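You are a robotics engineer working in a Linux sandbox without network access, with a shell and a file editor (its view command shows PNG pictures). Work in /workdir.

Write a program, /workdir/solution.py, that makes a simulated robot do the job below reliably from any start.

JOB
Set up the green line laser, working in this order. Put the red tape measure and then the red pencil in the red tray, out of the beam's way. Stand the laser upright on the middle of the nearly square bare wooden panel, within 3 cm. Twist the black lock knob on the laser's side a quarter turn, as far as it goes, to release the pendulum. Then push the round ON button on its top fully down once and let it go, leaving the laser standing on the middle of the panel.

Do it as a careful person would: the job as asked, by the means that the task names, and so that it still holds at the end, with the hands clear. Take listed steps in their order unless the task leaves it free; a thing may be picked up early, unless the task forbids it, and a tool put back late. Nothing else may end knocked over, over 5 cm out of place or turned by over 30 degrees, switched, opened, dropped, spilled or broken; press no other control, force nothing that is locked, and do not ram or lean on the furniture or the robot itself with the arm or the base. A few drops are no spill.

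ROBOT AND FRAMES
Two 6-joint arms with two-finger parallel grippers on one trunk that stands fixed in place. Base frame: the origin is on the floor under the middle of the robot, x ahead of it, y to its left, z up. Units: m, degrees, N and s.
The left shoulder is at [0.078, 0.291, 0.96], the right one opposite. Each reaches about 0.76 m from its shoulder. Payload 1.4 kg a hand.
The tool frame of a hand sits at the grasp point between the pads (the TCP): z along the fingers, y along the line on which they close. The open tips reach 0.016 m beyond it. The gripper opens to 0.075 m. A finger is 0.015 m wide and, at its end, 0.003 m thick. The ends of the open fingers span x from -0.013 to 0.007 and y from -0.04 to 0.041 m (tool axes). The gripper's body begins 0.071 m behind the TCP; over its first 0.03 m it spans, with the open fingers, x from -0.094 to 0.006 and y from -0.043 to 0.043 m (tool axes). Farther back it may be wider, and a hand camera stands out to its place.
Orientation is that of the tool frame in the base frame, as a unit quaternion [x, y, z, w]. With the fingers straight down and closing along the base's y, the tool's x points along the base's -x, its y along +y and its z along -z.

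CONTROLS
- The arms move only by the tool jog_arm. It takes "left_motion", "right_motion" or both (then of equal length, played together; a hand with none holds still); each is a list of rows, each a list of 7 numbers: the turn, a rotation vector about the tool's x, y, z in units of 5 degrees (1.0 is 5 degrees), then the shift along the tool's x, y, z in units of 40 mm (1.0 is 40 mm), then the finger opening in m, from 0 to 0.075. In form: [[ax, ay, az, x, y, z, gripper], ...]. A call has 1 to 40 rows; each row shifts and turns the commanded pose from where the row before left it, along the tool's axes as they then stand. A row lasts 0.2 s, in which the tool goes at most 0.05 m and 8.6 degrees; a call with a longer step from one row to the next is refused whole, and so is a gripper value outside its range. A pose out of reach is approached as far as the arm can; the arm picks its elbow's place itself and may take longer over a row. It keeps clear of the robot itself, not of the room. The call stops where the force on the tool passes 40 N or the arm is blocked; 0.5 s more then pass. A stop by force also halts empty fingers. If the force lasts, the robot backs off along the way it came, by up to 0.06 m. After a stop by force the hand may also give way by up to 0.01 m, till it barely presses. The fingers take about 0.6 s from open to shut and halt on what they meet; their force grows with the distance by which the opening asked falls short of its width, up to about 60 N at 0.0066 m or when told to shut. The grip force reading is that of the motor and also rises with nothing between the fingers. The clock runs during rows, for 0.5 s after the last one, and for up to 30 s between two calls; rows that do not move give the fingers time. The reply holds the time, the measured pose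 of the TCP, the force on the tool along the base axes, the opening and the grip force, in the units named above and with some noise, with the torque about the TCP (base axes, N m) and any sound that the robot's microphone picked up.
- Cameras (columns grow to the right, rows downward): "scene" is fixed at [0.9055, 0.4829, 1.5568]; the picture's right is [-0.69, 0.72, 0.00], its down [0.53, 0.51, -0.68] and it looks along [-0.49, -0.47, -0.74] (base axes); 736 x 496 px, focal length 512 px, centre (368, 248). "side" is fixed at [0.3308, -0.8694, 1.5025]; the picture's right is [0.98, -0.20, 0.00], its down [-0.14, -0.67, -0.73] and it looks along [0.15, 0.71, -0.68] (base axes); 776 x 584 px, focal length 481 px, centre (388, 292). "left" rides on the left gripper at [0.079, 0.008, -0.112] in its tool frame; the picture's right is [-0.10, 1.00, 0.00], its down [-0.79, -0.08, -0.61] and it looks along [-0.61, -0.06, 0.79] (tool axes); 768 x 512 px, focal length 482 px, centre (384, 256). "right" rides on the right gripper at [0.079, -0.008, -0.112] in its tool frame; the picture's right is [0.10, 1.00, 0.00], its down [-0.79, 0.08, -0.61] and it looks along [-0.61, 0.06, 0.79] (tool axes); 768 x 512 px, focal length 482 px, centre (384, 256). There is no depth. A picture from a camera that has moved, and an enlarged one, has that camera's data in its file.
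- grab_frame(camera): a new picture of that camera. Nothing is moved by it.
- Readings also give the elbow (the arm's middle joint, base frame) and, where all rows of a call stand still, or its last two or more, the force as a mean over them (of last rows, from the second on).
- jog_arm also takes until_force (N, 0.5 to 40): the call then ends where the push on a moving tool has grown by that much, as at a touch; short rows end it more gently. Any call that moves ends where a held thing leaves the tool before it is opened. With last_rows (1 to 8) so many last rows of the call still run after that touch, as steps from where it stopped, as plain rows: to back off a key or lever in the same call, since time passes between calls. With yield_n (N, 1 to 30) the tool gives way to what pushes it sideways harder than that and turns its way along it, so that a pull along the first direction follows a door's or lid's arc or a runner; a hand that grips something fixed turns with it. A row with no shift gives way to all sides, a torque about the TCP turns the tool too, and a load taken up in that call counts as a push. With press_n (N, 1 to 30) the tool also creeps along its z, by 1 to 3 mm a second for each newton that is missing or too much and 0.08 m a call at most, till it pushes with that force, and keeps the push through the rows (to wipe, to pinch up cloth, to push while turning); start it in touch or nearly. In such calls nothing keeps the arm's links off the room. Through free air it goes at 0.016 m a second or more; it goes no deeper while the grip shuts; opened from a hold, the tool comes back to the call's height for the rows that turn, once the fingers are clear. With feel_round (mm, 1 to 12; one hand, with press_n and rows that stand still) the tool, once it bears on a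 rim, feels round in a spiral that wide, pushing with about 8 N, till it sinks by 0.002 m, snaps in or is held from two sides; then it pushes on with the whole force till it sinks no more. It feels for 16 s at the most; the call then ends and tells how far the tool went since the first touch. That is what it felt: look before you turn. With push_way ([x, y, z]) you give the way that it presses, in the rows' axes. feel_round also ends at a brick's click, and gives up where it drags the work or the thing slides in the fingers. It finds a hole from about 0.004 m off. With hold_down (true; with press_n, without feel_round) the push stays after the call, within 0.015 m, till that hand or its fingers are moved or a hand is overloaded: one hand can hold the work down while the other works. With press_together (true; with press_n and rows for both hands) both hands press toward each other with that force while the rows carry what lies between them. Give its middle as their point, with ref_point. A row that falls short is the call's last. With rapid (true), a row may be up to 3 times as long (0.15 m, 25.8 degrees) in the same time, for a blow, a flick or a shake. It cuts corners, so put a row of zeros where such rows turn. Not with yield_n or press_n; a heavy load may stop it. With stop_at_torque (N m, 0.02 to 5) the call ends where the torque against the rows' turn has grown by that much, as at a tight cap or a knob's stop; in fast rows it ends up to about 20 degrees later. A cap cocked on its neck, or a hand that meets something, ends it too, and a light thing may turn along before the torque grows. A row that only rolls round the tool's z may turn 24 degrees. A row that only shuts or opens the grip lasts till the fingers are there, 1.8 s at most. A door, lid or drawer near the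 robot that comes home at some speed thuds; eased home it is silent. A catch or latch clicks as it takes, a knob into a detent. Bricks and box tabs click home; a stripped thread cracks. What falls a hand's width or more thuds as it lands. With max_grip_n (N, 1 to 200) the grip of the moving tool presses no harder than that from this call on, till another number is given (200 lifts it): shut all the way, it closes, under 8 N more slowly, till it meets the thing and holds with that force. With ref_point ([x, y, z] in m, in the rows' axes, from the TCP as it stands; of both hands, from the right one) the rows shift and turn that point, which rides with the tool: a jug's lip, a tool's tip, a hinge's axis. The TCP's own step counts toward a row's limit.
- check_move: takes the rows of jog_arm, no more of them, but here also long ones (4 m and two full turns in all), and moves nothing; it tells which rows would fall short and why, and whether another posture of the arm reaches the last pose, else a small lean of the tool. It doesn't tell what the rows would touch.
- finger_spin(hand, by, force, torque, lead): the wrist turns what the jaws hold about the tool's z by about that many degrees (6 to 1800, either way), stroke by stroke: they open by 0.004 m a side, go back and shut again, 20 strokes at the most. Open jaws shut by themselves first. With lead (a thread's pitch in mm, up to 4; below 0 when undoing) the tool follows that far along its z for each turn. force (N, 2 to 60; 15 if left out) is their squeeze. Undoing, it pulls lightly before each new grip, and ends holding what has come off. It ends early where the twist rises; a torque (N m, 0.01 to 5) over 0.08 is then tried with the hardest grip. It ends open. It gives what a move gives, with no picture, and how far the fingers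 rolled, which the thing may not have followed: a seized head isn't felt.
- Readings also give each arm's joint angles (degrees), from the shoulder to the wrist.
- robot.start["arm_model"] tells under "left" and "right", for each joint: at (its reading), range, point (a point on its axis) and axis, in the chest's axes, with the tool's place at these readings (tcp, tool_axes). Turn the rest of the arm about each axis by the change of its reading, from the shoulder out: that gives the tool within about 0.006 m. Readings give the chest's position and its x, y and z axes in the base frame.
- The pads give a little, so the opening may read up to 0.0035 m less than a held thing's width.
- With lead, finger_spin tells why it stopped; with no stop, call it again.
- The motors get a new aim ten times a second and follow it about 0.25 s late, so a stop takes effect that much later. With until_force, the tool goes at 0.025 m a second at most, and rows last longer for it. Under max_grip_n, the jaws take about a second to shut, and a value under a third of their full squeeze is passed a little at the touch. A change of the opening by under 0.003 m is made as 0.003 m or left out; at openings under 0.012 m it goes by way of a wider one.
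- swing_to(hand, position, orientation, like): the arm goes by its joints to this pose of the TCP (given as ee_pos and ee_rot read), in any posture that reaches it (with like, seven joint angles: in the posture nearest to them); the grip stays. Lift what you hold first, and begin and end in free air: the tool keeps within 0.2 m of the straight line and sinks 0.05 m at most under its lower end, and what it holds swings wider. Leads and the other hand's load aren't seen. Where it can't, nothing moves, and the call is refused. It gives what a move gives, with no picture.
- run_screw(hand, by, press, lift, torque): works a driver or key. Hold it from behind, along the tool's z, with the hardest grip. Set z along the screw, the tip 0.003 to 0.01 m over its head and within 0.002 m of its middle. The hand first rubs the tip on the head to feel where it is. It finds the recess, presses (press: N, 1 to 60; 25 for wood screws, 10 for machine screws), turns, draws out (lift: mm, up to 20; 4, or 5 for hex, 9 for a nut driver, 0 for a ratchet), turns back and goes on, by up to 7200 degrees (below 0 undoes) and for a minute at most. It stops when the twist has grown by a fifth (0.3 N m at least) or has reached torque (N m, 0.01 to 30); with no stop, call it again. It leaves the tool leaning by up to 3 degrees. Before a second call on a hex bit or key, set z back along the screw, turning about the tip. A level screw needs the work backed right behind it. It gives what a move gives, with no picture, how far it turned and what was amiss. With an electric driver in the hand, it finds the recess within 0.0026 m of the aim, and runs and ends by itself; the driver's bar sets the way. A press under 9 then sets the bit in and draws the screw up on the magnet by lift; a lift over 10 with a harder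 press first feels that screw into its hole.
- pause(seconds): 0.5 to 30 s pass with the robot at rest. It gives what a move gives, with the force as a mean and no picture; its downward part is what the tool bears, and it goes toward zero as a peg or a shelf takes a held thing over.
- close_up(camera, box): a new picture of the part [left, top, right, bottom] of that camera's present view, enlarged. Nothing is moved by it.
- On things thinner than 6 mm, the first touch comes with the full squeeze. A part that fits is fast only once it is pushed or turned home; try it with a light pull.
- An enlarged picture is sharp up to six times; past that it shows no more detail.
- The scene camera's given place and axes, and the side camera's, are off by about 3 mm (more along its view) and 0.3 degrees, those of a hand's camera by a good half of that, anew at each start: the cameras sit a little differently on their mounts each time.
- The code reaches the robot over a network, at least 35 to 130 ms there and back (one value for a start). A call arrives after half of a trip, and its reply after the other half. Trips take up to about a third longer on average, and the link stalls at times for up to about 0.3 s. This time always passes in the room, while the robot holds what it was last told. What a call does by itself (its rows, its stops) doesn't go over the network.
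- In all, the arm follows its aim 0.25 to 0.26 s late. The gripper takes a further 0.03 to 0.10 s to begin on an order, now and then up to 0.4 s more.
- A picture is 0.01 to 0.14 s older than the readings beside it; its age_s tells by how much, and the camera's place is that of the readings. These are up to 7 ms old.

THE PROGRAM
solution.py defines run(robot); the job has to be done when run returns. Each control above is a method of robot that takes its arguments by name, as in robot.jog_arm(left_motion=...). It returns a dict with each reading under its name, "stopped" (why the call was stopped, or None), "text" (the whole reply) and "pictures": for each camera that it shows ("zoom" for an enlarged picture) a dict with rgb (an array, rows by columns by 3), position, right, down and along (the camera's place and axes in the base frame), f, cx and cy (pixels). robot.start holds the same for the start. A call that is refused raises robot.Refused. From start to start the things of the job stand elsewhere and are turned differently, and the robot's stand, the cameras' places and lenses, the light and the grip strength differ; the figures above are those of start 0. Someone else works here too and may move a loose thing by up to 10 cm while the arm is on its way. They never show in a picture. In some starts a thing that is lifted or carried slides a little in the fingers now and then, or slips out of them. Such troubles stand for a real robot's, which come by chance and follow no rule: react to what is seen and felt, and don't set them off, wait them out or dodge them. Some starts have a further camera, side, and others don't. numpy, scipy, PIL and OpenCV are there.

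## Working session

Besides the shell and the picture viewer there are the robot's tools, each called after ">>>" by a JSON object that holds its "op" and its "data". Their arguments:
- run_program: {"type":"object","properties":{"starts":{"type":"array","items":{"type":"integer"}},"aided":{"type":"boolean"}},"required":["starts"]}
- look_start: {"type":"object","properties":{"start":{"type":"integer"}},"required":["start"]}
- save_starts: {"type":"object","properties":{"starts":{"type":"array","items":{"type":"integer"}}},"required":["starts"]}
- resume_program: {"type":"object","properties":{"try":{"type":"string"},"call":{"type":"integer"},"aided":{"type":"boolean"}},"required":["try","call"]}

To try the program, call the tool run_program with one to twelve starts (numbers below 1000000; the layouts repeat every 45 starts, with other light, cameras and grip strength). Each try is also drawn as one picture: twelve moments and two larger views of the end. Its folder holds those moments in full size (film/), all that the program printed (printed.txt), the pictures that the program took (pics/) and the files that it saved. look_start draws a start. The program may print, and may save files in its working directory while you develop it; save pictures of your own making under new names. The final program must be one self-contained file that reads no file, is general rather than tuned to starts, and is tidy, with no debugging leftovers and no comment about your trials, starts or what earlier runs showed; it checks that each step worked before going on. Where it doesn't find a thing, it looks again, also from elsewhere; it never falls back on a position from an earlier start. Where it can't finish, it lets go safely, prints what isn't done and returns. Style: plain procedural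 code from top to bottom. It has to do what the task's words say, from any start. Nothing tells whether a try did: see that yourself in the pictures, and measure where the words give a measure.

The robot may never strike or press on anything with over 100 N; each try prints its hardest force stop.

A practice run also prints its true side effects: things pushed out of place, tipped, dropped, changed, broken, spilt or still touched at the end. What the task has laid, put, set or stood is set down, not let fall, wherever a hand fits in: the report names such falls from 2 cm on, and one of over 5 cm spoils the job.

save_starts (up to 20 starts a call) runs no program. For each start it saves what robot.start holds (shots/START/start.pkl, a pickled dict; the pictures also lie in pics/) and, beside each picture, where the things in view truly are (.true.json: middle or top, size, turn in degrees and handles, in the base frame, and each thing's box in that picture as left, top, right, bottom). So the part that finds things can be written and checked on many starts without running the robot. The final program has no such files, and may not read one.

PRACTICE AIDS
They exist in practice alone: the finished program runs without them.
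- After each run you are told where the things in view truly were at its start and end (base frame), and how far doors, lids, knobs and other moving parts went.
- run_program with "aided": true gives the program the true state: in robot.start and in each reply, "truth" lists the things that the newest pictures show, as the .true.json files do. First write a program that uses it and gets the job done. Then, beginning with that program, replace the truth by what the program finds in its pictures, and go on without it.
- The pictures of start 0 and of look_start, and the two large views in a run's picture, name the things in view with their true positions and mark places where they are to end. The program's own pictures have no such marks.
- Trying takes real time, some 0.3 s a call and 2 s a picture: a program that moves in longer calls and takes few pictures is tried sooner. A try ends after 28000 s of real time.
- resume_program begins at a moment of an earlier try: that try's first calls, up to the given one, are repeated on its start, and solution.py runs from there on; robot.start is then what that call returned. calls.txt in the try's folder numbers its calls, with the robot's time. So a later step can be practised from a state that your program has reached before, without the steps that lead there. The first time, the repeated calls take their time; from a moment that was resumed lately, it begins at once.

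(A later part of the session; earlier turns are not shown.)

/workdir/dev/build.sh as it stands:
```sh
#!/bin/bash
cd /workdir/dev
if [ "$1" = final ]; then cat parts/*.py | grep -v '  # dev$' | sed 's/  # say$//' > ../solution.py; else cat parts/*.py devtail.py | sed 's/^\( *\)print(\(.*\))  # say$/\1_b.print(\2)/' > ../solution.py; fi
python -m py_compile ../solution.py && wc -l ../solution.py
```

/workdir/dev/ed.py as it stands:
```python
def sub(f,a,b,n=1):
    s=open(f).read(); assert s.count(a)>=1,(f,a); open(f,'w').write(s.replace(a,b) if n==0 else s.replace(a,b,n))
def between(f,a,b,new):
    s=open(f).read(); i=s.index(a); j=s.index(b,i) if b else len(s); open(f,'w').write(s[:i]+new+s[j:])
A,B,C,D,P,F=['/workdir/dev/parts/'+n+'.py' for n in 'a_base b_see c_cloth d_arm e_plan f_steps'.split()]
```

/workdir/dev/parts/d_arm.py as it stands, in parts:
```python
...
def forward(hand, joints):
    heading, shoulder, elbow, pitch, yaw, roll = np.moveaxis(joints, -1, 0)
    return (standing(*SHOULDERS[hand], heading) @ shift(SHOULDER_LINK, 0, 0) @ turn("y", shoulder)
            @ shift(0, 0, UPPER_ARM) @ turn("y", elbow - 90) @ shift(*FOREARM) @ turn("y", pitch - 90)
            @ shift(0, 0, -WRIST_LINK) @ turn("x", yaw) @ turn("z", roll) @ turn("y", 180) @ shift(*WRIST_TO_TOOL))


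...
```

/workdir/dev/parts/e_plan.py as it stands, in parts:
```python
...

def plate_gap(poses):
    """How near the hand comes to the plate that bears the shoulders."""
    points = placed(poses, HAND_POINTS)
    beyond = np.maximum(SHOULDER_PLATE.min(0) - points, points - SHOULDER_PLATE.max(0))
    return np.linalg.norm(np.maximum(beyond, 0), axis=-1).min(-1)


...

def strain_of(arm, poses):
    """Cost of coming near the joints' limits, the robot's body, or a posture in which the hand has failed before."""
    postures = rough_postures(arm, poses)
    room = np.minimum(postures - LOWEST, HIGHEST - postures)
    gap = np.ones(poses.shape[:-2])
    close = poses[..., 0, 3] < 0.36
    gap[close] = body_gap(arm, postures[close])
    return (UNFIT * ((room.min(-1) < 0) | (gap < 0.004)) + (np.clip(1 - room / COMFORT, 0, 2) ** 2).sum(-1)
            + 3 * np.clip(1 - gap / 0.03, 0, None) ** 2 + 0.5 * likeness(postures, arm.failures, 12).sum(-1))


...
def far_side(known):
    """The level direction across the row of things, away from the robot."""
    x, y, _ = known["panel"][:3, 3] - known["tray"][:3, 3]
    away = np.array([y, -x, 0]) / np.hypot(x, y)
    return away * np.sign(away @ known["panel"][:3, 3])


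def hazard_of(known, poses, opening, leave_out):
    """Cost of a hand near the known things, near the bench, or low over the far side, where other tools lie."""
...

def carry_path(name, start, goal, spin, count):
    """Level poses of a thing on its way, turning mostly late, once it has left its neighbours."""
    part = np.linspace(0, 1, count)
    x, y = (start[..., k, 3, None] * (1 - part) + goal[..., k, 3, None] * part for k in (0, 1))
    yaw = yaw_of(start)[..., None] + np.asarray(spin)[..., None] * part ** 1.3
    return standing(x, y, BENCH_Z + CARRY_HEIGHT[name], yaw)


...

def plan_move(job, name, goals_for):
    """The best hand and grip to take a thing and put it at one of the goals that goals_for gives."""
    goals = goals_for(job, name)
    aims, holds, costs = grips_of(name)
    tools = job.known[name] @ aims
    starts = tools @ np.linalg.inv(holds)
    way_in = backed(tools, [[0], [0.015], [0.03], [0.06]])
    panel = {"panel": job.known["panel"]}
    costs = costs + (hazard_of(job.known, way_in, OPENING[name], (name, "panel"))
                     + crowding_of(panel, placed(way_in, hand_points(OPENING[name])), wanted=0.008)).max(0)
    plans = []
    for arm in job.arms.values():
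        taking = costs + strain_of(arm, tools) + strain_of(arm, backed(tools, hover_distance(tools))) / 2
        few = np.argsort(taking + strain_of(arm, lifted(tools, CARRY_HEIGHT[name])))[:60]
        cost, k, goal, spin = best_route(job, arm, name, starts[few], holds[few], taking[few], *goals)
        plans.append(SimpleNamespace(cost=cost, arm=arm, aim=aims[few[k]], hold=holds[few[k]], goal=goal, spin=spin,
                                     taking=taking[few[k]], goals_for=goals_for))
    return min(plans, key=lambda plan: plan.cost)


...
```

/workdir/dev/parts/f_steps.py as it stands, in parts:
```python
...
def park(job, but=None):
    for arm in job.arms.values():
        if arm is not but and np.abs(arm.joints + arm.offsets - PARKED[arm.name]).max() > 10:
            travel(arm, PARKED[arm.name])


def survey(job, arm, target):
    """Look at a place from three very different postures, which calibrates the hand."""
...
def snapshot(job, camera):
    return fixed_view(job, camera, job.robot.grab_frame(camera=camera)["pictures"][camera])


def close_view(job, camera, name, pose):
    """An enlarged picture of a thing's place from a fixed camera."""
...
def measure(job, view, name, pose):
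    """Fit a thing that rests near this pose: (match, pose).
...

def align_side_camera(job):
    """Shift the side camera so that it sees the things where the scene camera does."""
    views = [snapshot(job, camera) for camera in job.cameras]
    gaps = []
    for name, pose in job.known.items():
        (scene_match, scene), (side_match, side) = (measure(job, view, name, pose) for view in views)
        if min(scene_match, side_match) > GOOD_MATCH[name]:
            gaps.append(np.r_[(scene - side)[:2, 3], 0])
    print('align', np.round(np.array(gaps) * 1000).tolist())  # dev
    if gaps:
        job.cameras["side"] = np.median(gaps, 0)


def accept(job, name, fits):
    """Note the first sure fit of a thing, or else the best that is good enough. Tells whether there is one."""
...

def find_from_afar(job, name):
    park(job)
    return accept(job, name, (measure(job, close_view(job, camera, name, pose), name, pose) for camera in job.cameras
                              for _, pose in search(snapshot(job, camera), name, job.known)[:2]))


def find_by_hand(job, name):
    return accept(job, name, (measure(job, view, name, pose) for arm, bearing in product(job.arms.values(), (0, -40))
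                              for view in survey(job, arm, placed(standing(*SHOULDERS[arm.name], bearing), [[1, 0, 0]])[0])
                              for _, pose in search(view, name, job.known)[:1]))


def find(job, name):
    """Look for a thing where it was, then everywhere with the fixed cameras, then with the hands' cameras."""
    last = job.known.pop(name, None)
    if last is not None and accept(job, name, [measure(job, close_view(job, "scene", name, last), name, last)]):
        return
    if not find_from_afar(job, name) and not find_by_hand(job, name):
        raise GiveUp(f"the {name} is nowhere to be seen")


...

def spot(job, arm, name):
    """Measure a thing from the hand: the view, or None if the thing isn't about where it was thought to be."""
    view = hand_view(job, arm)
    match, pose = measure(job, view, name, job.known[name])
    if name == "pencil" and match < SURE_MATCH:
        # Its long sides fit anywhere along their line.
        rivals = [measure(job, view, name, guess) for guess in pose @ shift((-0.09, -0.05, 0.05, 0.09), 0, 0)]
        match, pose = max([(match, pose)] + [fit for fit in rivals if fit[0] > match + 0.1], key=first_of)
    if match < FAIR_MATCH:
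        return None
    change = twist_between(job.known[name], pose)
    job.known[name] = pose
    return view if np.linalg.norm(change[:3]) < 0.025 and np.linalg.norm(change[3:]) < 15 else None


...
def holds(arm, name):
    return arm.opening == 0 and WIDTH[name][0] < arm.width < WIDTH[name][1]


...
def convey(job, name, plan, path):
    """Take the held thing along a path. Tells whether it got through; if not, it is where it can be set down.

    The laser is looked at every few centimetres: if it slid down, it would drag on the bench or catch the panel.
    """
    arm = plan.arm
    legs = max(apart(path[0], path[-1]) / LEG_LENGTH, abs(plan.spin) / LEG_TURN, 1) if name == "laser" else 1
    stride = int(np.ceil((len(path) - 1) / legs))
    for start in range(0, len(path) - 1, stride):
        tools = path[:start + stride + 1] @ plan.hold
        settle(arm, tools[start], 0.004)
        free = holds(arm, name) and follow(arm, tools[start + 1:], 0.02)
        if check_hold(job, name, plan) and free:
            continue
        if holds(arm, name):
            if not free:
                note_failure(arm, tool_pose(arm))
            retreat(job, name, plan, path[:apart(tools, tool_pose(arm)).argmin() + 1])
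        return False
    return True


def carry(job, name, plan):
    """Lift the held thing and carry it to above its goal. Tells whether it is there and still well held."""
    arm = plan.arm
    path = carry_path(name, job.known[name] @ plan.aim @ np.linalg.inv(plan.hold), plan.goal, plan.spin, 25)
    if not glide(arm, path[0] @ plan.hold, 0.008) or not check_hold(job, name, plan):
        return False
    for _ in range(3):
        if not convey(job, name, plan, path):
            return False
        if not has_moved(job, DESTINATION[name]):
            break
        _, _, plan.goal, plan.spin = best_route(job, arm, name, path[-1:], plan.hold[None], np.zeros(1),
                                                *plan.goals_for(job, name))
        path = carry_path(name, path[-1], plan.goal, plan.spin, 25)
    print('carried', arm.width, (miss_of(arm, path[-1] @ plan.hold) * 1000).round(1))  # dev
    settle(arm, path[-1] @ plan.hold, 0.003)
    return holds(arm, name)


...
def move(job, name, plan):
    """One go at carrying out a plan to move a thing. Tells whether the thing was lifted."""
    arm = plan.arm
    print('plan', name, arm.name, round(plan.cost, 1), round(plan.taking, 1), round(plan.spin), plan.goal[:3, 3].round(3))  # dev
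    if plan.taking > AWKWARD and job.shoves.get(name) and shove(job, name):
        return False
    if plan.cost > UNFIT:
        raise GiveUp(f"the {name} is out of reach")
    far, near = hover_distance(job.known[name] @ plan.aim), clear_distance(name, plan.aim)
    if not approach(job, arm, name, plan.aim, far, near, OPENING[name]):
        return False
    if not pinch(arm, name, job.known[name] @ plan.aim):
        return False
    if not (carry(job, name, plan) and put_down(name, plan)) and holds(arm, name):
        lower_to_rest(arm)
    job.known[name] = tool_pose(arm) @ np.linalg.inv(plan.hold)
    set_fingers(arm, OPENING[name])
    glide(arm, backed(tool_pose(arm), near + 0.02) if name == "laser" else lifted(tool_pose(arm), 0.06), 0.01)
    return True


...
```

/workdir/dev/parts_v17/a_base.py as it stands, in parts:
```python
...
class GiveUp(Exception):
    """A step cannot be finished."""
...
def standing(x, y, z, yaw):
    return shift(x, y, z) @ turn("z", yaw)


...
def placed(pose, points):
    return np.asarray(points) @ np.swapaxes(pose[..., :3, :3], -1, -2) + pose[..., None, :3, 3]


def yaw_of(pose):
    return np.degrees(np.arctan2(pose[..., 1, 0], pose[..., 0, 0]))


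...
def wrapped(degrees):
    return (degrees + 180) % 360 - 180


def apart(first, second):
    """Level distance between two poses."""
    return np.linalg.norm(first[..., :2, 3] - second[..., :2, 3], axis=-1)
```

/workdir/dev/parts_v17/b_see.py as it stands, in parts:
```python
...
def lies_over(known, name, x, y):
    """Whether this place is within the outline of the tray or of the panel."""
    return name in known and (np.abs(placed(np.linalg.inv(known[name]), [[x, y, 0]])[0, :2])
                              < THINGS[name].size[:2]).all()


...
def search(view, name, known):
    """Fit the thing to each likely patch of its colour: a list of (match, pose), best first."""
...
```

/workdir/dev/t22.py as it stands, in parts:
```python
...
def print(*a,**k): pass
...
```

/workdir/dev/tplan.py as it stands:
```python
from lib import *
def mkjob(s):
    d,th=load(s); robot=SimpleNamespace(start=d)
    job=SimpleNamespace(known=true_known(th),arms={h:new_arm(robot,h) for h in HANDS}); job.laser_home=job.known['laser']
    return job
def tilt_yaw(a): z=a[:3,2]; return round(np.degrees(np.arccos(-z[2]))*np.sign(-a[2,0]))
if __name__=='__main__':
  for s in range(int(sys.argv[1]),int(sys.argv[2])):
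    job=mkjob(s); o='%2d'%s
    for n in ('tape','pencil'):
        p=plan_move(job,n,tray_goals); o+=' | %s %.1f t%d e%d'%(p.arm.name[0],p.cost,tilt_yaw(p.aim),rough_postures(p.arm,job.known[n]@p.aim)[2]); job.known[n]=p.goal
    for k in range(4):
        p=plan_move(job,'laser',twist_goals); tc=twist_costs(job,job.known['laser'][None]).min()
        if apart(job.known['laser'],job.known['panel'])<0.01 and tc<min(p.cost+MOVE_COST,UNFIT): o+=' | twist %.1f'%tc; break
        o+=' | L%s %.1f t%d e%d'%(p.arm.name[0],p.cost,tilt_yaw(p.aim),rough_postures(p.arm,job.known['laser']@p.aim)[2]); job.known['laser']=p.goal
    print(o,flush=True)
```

View /workdir/dev/z.png

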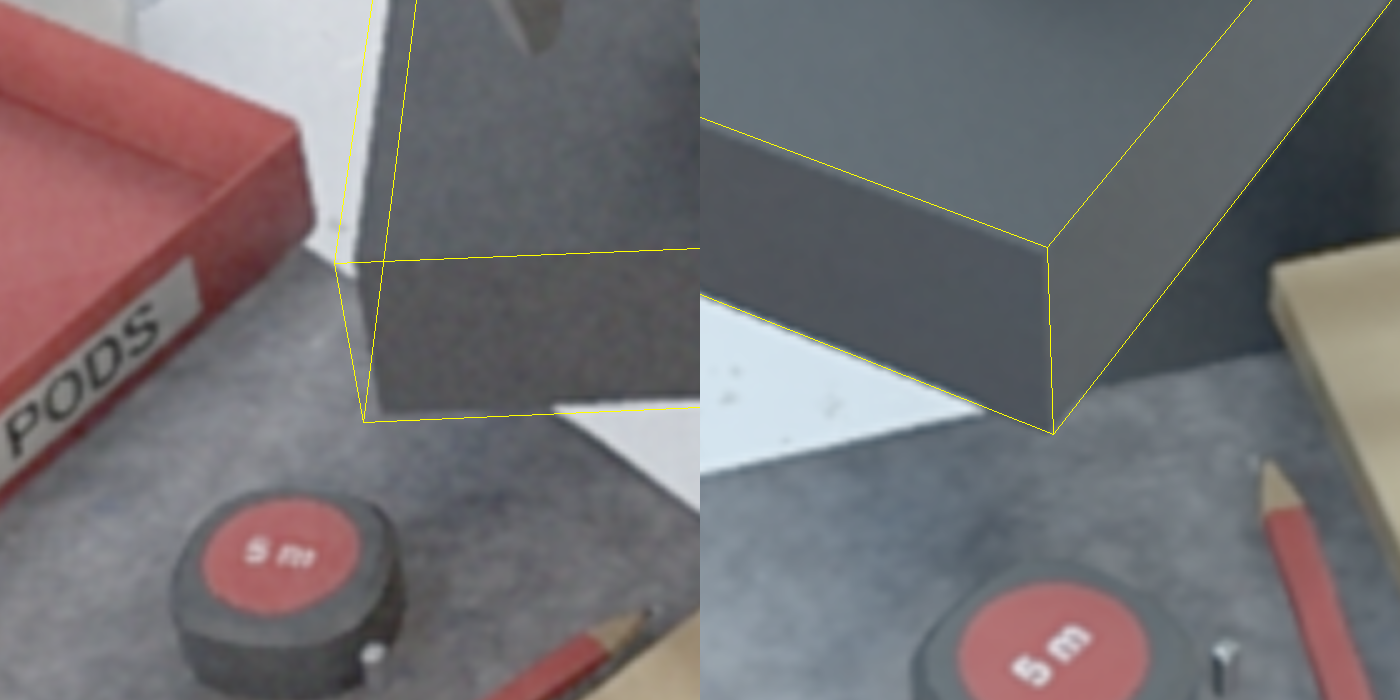

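```bash
cd /workdir/dev && export OMP_NUM_THREADS=1 && python - <<'E'
from ed import *
between(P,'def plate_gap(poses):','def strain_of','''def plate_gap(points):
    """How near a set of points comes to the plate that bears the shoulders."""
    beyond = np.maximum(SHOULDER_PLATE.min(0) - points, points - SHOULDER_PLATE.max(0))
    return np.linalg.norm(np.maximum(beyond, 0), axis=-1).min(-1)


def body_gap(arm, postures):
    """The hand's gap to the plate: the smaller of the true one and the one that the robot reckons from its readings."""
    return plate_gap(placed(forward(arm.name, np.array([postures, postures - arm.offsets])), HAND_POINTS)).min(0)


''')
between(P,'def carry_path(','def plan_move','''def carry_path(job, name, start, goal, route, count=25):
    """Level poses of a thing on its way. The route is its turn, made mostly late, and a bow away from the robot."""
    part = np.linspace(0, 1, count)
    spin, bow = np.moveaxis(route[..., None], -2, 0)
    swerve = bow * np.sin(np.pi * (0.1 + 0.9 * part))
    x, y = (start[..., k, 3, None] * (1 - part) + goal[..., k, 3, None] * part + swerve * far_side(job.known)[k]
            for k in (0, 1))
    return standing(x, y, BENCH_Z + CARRY_HEIGHT[name], yaw_of(start)[..., None] + spin * part ** 1.3)


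def best_route(job, arm, name, starts, holds, costs, goals, goal_costs):
    """The cheapest pairing of a hold and a goal: (cost, index of the hold, goal, route)."""
    tools = goals @ holds[:, None]
    totals = costs[:, None] + goal_costs + strain_of(arm, tools)
    hold, goal = np.unravel_index(np.argsort(totals, None)[:3000], totals.shape)
    totals = totals[hold, goal] + hazard_of(job.known, tools[hold, goal], OPENING[name], (name, "panel"))
    spin = wrapped(yaw_of(goals[goal]) - yaw_of(starts[hold]))
    routes = np.array([np.c_[spin - extra * np.sign(spin), np.full_like(spin, bow)]
                       for extra, bow in product((0, 360), (0, 0.04, 0.08))])
    paths = carry_path(job, name, starts[hold], goals[goal], routes, 10)
    gap = plate_gap(placed(paths, THING_POINTS[name])).min(-1)
    totals = (totals + strain_of(arm, paths @ holds[hold, None]).max(-1) + 6 * np.clip(1 - gap / 0.025, 0, None) ** 2
              + ((routes / (200, 0.07)) ** 2).sum(-1))
    way, best = np.unravel_index(totals.argmin(), totals.shape)
    return totals[way, best], hold[best], goals[goal[best]], routes[way, best]


''')
sub(P,'''        cost, k, goal, spin = best_route(job, arm, name, starts[few], holds[few], taking[few], *goals)
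        plans.append(SimpleNamespace(cost=cost, arm=arm, aim=aims[few[k]], hold=holds[few[k]], goal=goal, spin=spin,''','''        cost, k, goal, route = best_route(job, arm, name, starts[few], holds[few], taking[few], *goals)
        plans.append(SimpleNamespace(cost=cost, arm=arm, aim=aims[few[k]], hold=holds[few[k]], goal=goal, route=route,''')
sub(F,'abs(plan.spin) / LEG_TURN','abs(plan.route[0]) / LEG_TURN')
sub(F,'path = carry_path(name, job.known[name] @ plan.aim @ np.linalg.inv(plan.hold), plan.goal, plan.spin, 25)','path = carry_path(job, name, job.known[name] @ plan.aim @ np.linalg.inv(plan.hold), plan.goal, plan.route)')
sub(F,'''        _, _, plan.goal, plan.spin = best_route(job, arm, name, path[-1:], plan.hold[None], np.zeros(1),
                                                *plan.goals_for(job, name))
        path = carry_path(name, path[-1], plan.goal, plan.spin, 25)''','''        _, _, plan.goal, plan.route = best_route(job, arm, name, path[-1:], plan.hold[None], np.zeros(1),
                                                 *plan.goals_for(job, name))
        path = carry_path(job, name, path[-1], plan.goal, plan.route)''')
sub(F,'round(plan.spin), plan.goal','plan.route.round(2), plan.goal')
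between(F,'def find(job, name):','def spot(','''def move_contents(job, name, last):
    """Note that a tape measure which lay in the tray has gone along with it."""
    if name == "tray" and "tape" in job.known and lies_over({name: last}, name, *job.known["tape"][:2, 3]):
        turned = wrapped(2 * (yaw_of(job.known[name]) - yaw_of(last))) / 2
        now = standing(*job.known[name][:3, 3], yaw_of(last) + turned)
        job.known["tape"] = now @ np.linalg.inv(last) @ job.known["tape"]


def find(job, name):
    """Look for a thing where it was, then everywhere with the fixed cameras, then with the hands' cameras."""
    last = job.known.pop(name, None)
    still_there = last is not None and accept(job, name, [look_at(job, "scene", name, last)])
    if not (still_there or find_from_afar(job, name) or find_by_hand(job, name)):
        raise GiveUp(f"the {name} is nowhere to be seen")
    if last is not None:
        move_contents(job, name, last)


def has_moved(job, name):
    """Look at the tray or the panel again, with the arms where they are, and note if it has been moved."""
    last = job.known[name]
    fits = [look_at(job, "scene", name, last)]
    if fits[0][0] < SURE_MATCH:
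        fits += [look_at(job, camera, name, pose) for camera in job.cameras
                 for _, pose in search(snapshot(job, camera), name, job.known)[:1] if 0.012 < apart(pose, last) < 0.15]
    match, pose = max(fits, key=first_of)
    if match < GOOD_MATCH[name] or apart(pose, last) < 0.012:
        return False
    print('MOVED', name)  # dev
    job.known[name] = pose
    move_contents(job, name, last)
    return True


''')
sub(F,'''def align_side_camera(job):''','''def look_at(job, camera, name, pose):
    return measure(job, close_view(job, camera, name, pose), name, pose)


def align_side_camera(job):''')
between(F,'def find_from_afar(job, name):','def move_contents','''def find_from_afar(job, name):
    park(job)
    return accept(job, name, (look_at(job, camera, name, pose) for camera in job.cameras
                              for _, pose in search(snapshot(job, camera), name, job.known)[:2]))


def find_by_hand(job, name):
    for arm, bearing in product(job.arms.values(), (0, -40)):
        target = placed(standing(*SHOULDERS[arm.name], bearing), [[1, 0, 0]])[0]
        if accept(job, name, (measure(job, view, name, pose) for view in survey(job, arm, target)
                              for _, pose in search(view, name, job.known)[:1])):
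            return True
    return False


''')
E
cat > t29.py <<'E'
from tplan import *
for s in map(int,sys.argv[1:]):
    job=mkjob(s); o='%2d'%s; t=time.time()
    for n in ('tape','pencil','laser'):
        p=plan_move(job,n,tray_goals if n!='laser' else twist_goals)
        path=carry_path(job,n,job.known[n]@p.aim@np.linalg.inv(p.hold),p.goal,p.route,100)
        o+=' | %s %.1f/%.1f %4d %.2f gap %3.0f'%(p.arm.name[0],p.cost,p.taking,*p.route,1000*plate_gap(placed(path,THING_POINTS[n])).min()); job.known[n]=p.goal
    print(o,'%.1f'%(time.time()-t),flush=True)
E
(python t29.py $(seq 0 22) > o1.txt & python t29.py $(seq 23 44) > o2.txt; wait); cat o1.txt o2.txt
```

```text
 0 | r 0.2/0.1   -5 0.00 gap 304 | r 1.1/0.3  -46 0.00 gap 252 | l 3.2/0.3  -58 0.00 gap 321 2.0
 1 | r 0.9/0.7   65 0.00 gap 291 | r 1.2/0.2  -99 0.00 gap 165 | l 1.7/0.2 -141 0.00 gap 256 2.0
 2 | r 1.0/0.5   19 0.00 gap 224 | r 0.7/0.4    0 0.00 gap 265 | l 1.3/0.9  -40 0.00 gap 264 1.9
 3 | r 0.4/0.3   23 0.00 gap 236 | r 2.1/0.8  -46 0.00 gap 287 | l 2.2/0.7 -107 0.00 gap 230 2.0
 4 | r 0.6/0.3   -8 0.00 gap 255 | r 2.0/1.4  -61 0.00 gap 220 | l 1.0/0.3    5 0.00 gap 228 2.2
 5 | r 0.7/0.1  -11 0.00 gap 336 | r 0.7/0.4   22 0.00 gap 218 | l 2.6/0.1  -27 0.00 gap 201 2.2
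 6 | r 1.4/0.5  -51 0.00 gap 366 | r 0.8/0.5  -20 0.00 gap 263 | l 1.8/1.5   56 0.00 gap 334 2.1
 7 | r 0.3/0.1    1 0.00 gap 310 | r 1.0/0.2  -80 0.00 gap 197 | l 2.5/1.3   76 0.00 gap 239 2.0
 8 | r 0.7/0.5  -33 0.00 gap 304 | r 1.5/0.9   23 0.00 gap 181 | l 2.8/0.4    3 0.00 gap 262 2.0
 9 | r 0.3/0.2   11 0.00 gap 207 | r 1.4/0.5 -106 0.00 gap 238 | l 3.7/0.9 -132 0.00 gap 303 1.8
10 | r 1.2/0.5  -29 0.00 gap 267 | r 1.5/0.1  -21 0.00 gap 263 | l 0.3/0.1  -21 0.00 gap 298 1.8
11 | r 0.7/0.2   13 0.00 gap 205 | r 1.2/0.4  -37 0.00 gap 232 | l 1.8/0.9   64 0.00 gap 255 1.9
12 | r 0.5/0.4  -15 0.00 gap 230 | r 1.0/0.2   69 0.00 gap 147 | l 2.7/0.1  -91 0.00 gap 250 2.0
13 | r 0.8/0.6   49 0.00 gap 222 | r 1.1/0.2  -64 0.00 gap 275 | l 0.5/0.3   10 0.00 gap 247 1.8
14 | r 1.0/0.3  -24 0.00 gap 307 | r 54.9/27.8  -45 0.00 gap 343 | l 0.4/0.1  -51 0.00 gap 292 1.8
15 | r 1.0/0.4    9 0.00 gap 267 | r 0.7/0.3   60 0.00 gap 199 | l 0.7/0.1   -1 0.00 gap 172 1.8
16 | r 0.3/0.1   20 0.00 gap 292 | r 1.1/0.4  -35 0.00 gap 252 | l 0.4/0.4   16 0.00 gap 262 2.0
17 | r 0.9/0.8    9 0.00 gap 261 | r 0.9/0.3  -79 0.00 gap 202 | l 0.5/0.0   28 0.00 gap 172 1.8
18 | r 0.7/0.1    2 0.00 gap 315 | r 0.8/0.5   25 0.00 gap 155 | l 2.2/0.5  148 0.00 gap 179 1.8
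19 | r 1.1/0.5   17 0.00 gap 374 | r 1.0/0.5  -76 0.00 gap 260 | l 0.5/0.3  -45 0.00 gap 360 1.8
20 | r 0.2/0.1    4 0.00 gap 326 | r 1.3/0.5   32 0.00 gap 282 | l 2.1/1.7  -60 0.00 gap 351 1.8
21 | r 0.9/0.2  -70 0.00 gap 187 | r 1.0/0.2  -10 0.00 gap 215 | l 1.0/0.3   63 0.00 gap 186 1.8
22 | r 0.7/0.5   45 0.00 gap 325 | r 1.2/0.9   37 0.00 gap 300 | l 0.3/0.1   -6 0.00 gap 244 1.9
23 | r 0.8/0.3   10 0.00 gap 311 | r 0.8/0.4   43 0.00 gap 246 | l 1.3/0.4  -31 0.00 gap 217 2.0
24 | r 0.7/0.4   -9 0.00 gap 287 | r 1.1/0.4  -12 0.00 gap 187 | l 1.1/0.2 -100 0.00 gap 213 1.9
25 | r 0.8/0.2    7 0.00 gap 392 | r 0.7/0.3  -65 0.00 gap 296 | l 3.3/0.2 -109 0.00 gap 263 1.9
26 | r 0.6/0.2  -13 0.00 gap 186 | r 0.9/0.4   58 0.00 gap 188 | r 2.9/0.6   65 0.00 gap 180 1.9
27 | r 5.7/2.8  -52 0.08 gap  15 | r 4.4/1.6   30 0.08 gap  22 | r 2.9/0.3 -173 0.00 gap  77 9.3
28 | r 1.2/0.5   24 0.00 gap 262 | r 0.9/0.4  -87 0.00 gap 222 | l 1.1/0.5 -116 0.00 gap 199 1.9
29 | r 1.0/0.5   13 0.00 gap 322 | r 1.4/0.3   26 0.00 gap 272 | l 5.5/0.1  -82 0.00 gap 267 2.0
30 | r 1.1/0.5  -21 0.00 gap 264 | r 0.9/0.3    4 0.00 gap 171 | l 3.1/0.3   66 0.00 gap 234 2.0
31 | r 1.4/0.8  -15 0.00 gap 348 | r 0.9/0.4    4 0.00 gap 217 | l 4.2/0.8 -158 0.00 gap 312 1.9
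32 | r 0.8/0.3    5 0.00 gap 315 | r 1.1/0.4  -38 0.00 gap 181 | l 0.4/0.1  -58 0.00 gap 258 2.0
33 | r 0.6/0.3   38 0.00 gap 228 | r 1.8/0.8   -5 0.00 gap 209 | l 1.4/0.1 -135 0.00 gap 172 2.0
34 | r 0.8/0.3   28 0.00 gap 279 | r 1.2/0.3   64 0.00 gap 198 | l 0.8/0.2    2 0.00 gap 175 2.0
35 | r 0.9/0.2  -20 0.00 gap 300 | r 1.3/0.1  -12 0.00 gap 284 | l 4.6/0.9  -79 0.00 gap 278 2.2
36 | r 0.4/0.3  -25 0.00 gap 236 | r 5.5/3.0   -3 0.00 gap 365 | l 3.9/0.5 -153 0.00 gap 211 2.0
37 | r 0.6/0.5  -28 0.00 gap 309 | r 5.4/2.4  -13 0.00 gap 355 | l 0.6/0.4   -5 0.00 gap 280 2.0
38 | r 0.9/0.4   14 0.00 gap 212 | r 0.7/0.4   12 0.00 gap 255 | l 1.2/0.8   74 0.00 gap 206 2.0
39 | r 1.2/0.7   20 0.00 gap 376 | r 0.8/0.4    4 0.00 gap 259 | l 0.6/0.4   55 0.00 gap 295 2.1
40 | r 1.0/0.4  -24 0.00 gap 204 | r 1.5/0.9  -80 0.00 gap 221 | l 2.3/0.3  -40 0.00 gap 176 2.0
41 | r 0.2/0.1   -6 0.00 gap 264 | r 2.8/0.6  -40 0.00 gap 348 | l 0.5/0.4   34 0.00 gap 244 1.9
42 | r 0.8/0.6   -4 0.00 gap 267 | r 1.2/0.9   26 0.00 gap 138 | l 1.4/0.4  -35 0.00 gap 173 2.0
43 | r 0.8/0.3    2 0.00 gap 300 | r 0.7/0.4   20 0.00 gap 191 | l 0.8/0.5   27 0.00 gap 246 2.0
44 | r 0.8/0.3    0 0.00 gap 273 | r 0.7/0.4   30 0.00 gap 227 | l 0.4/0.2  -50 0.00 gap 247 2.1
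```

```bash
cd /workdir/dev && ./build.sh
```

```text
1584 ../solution.py
```

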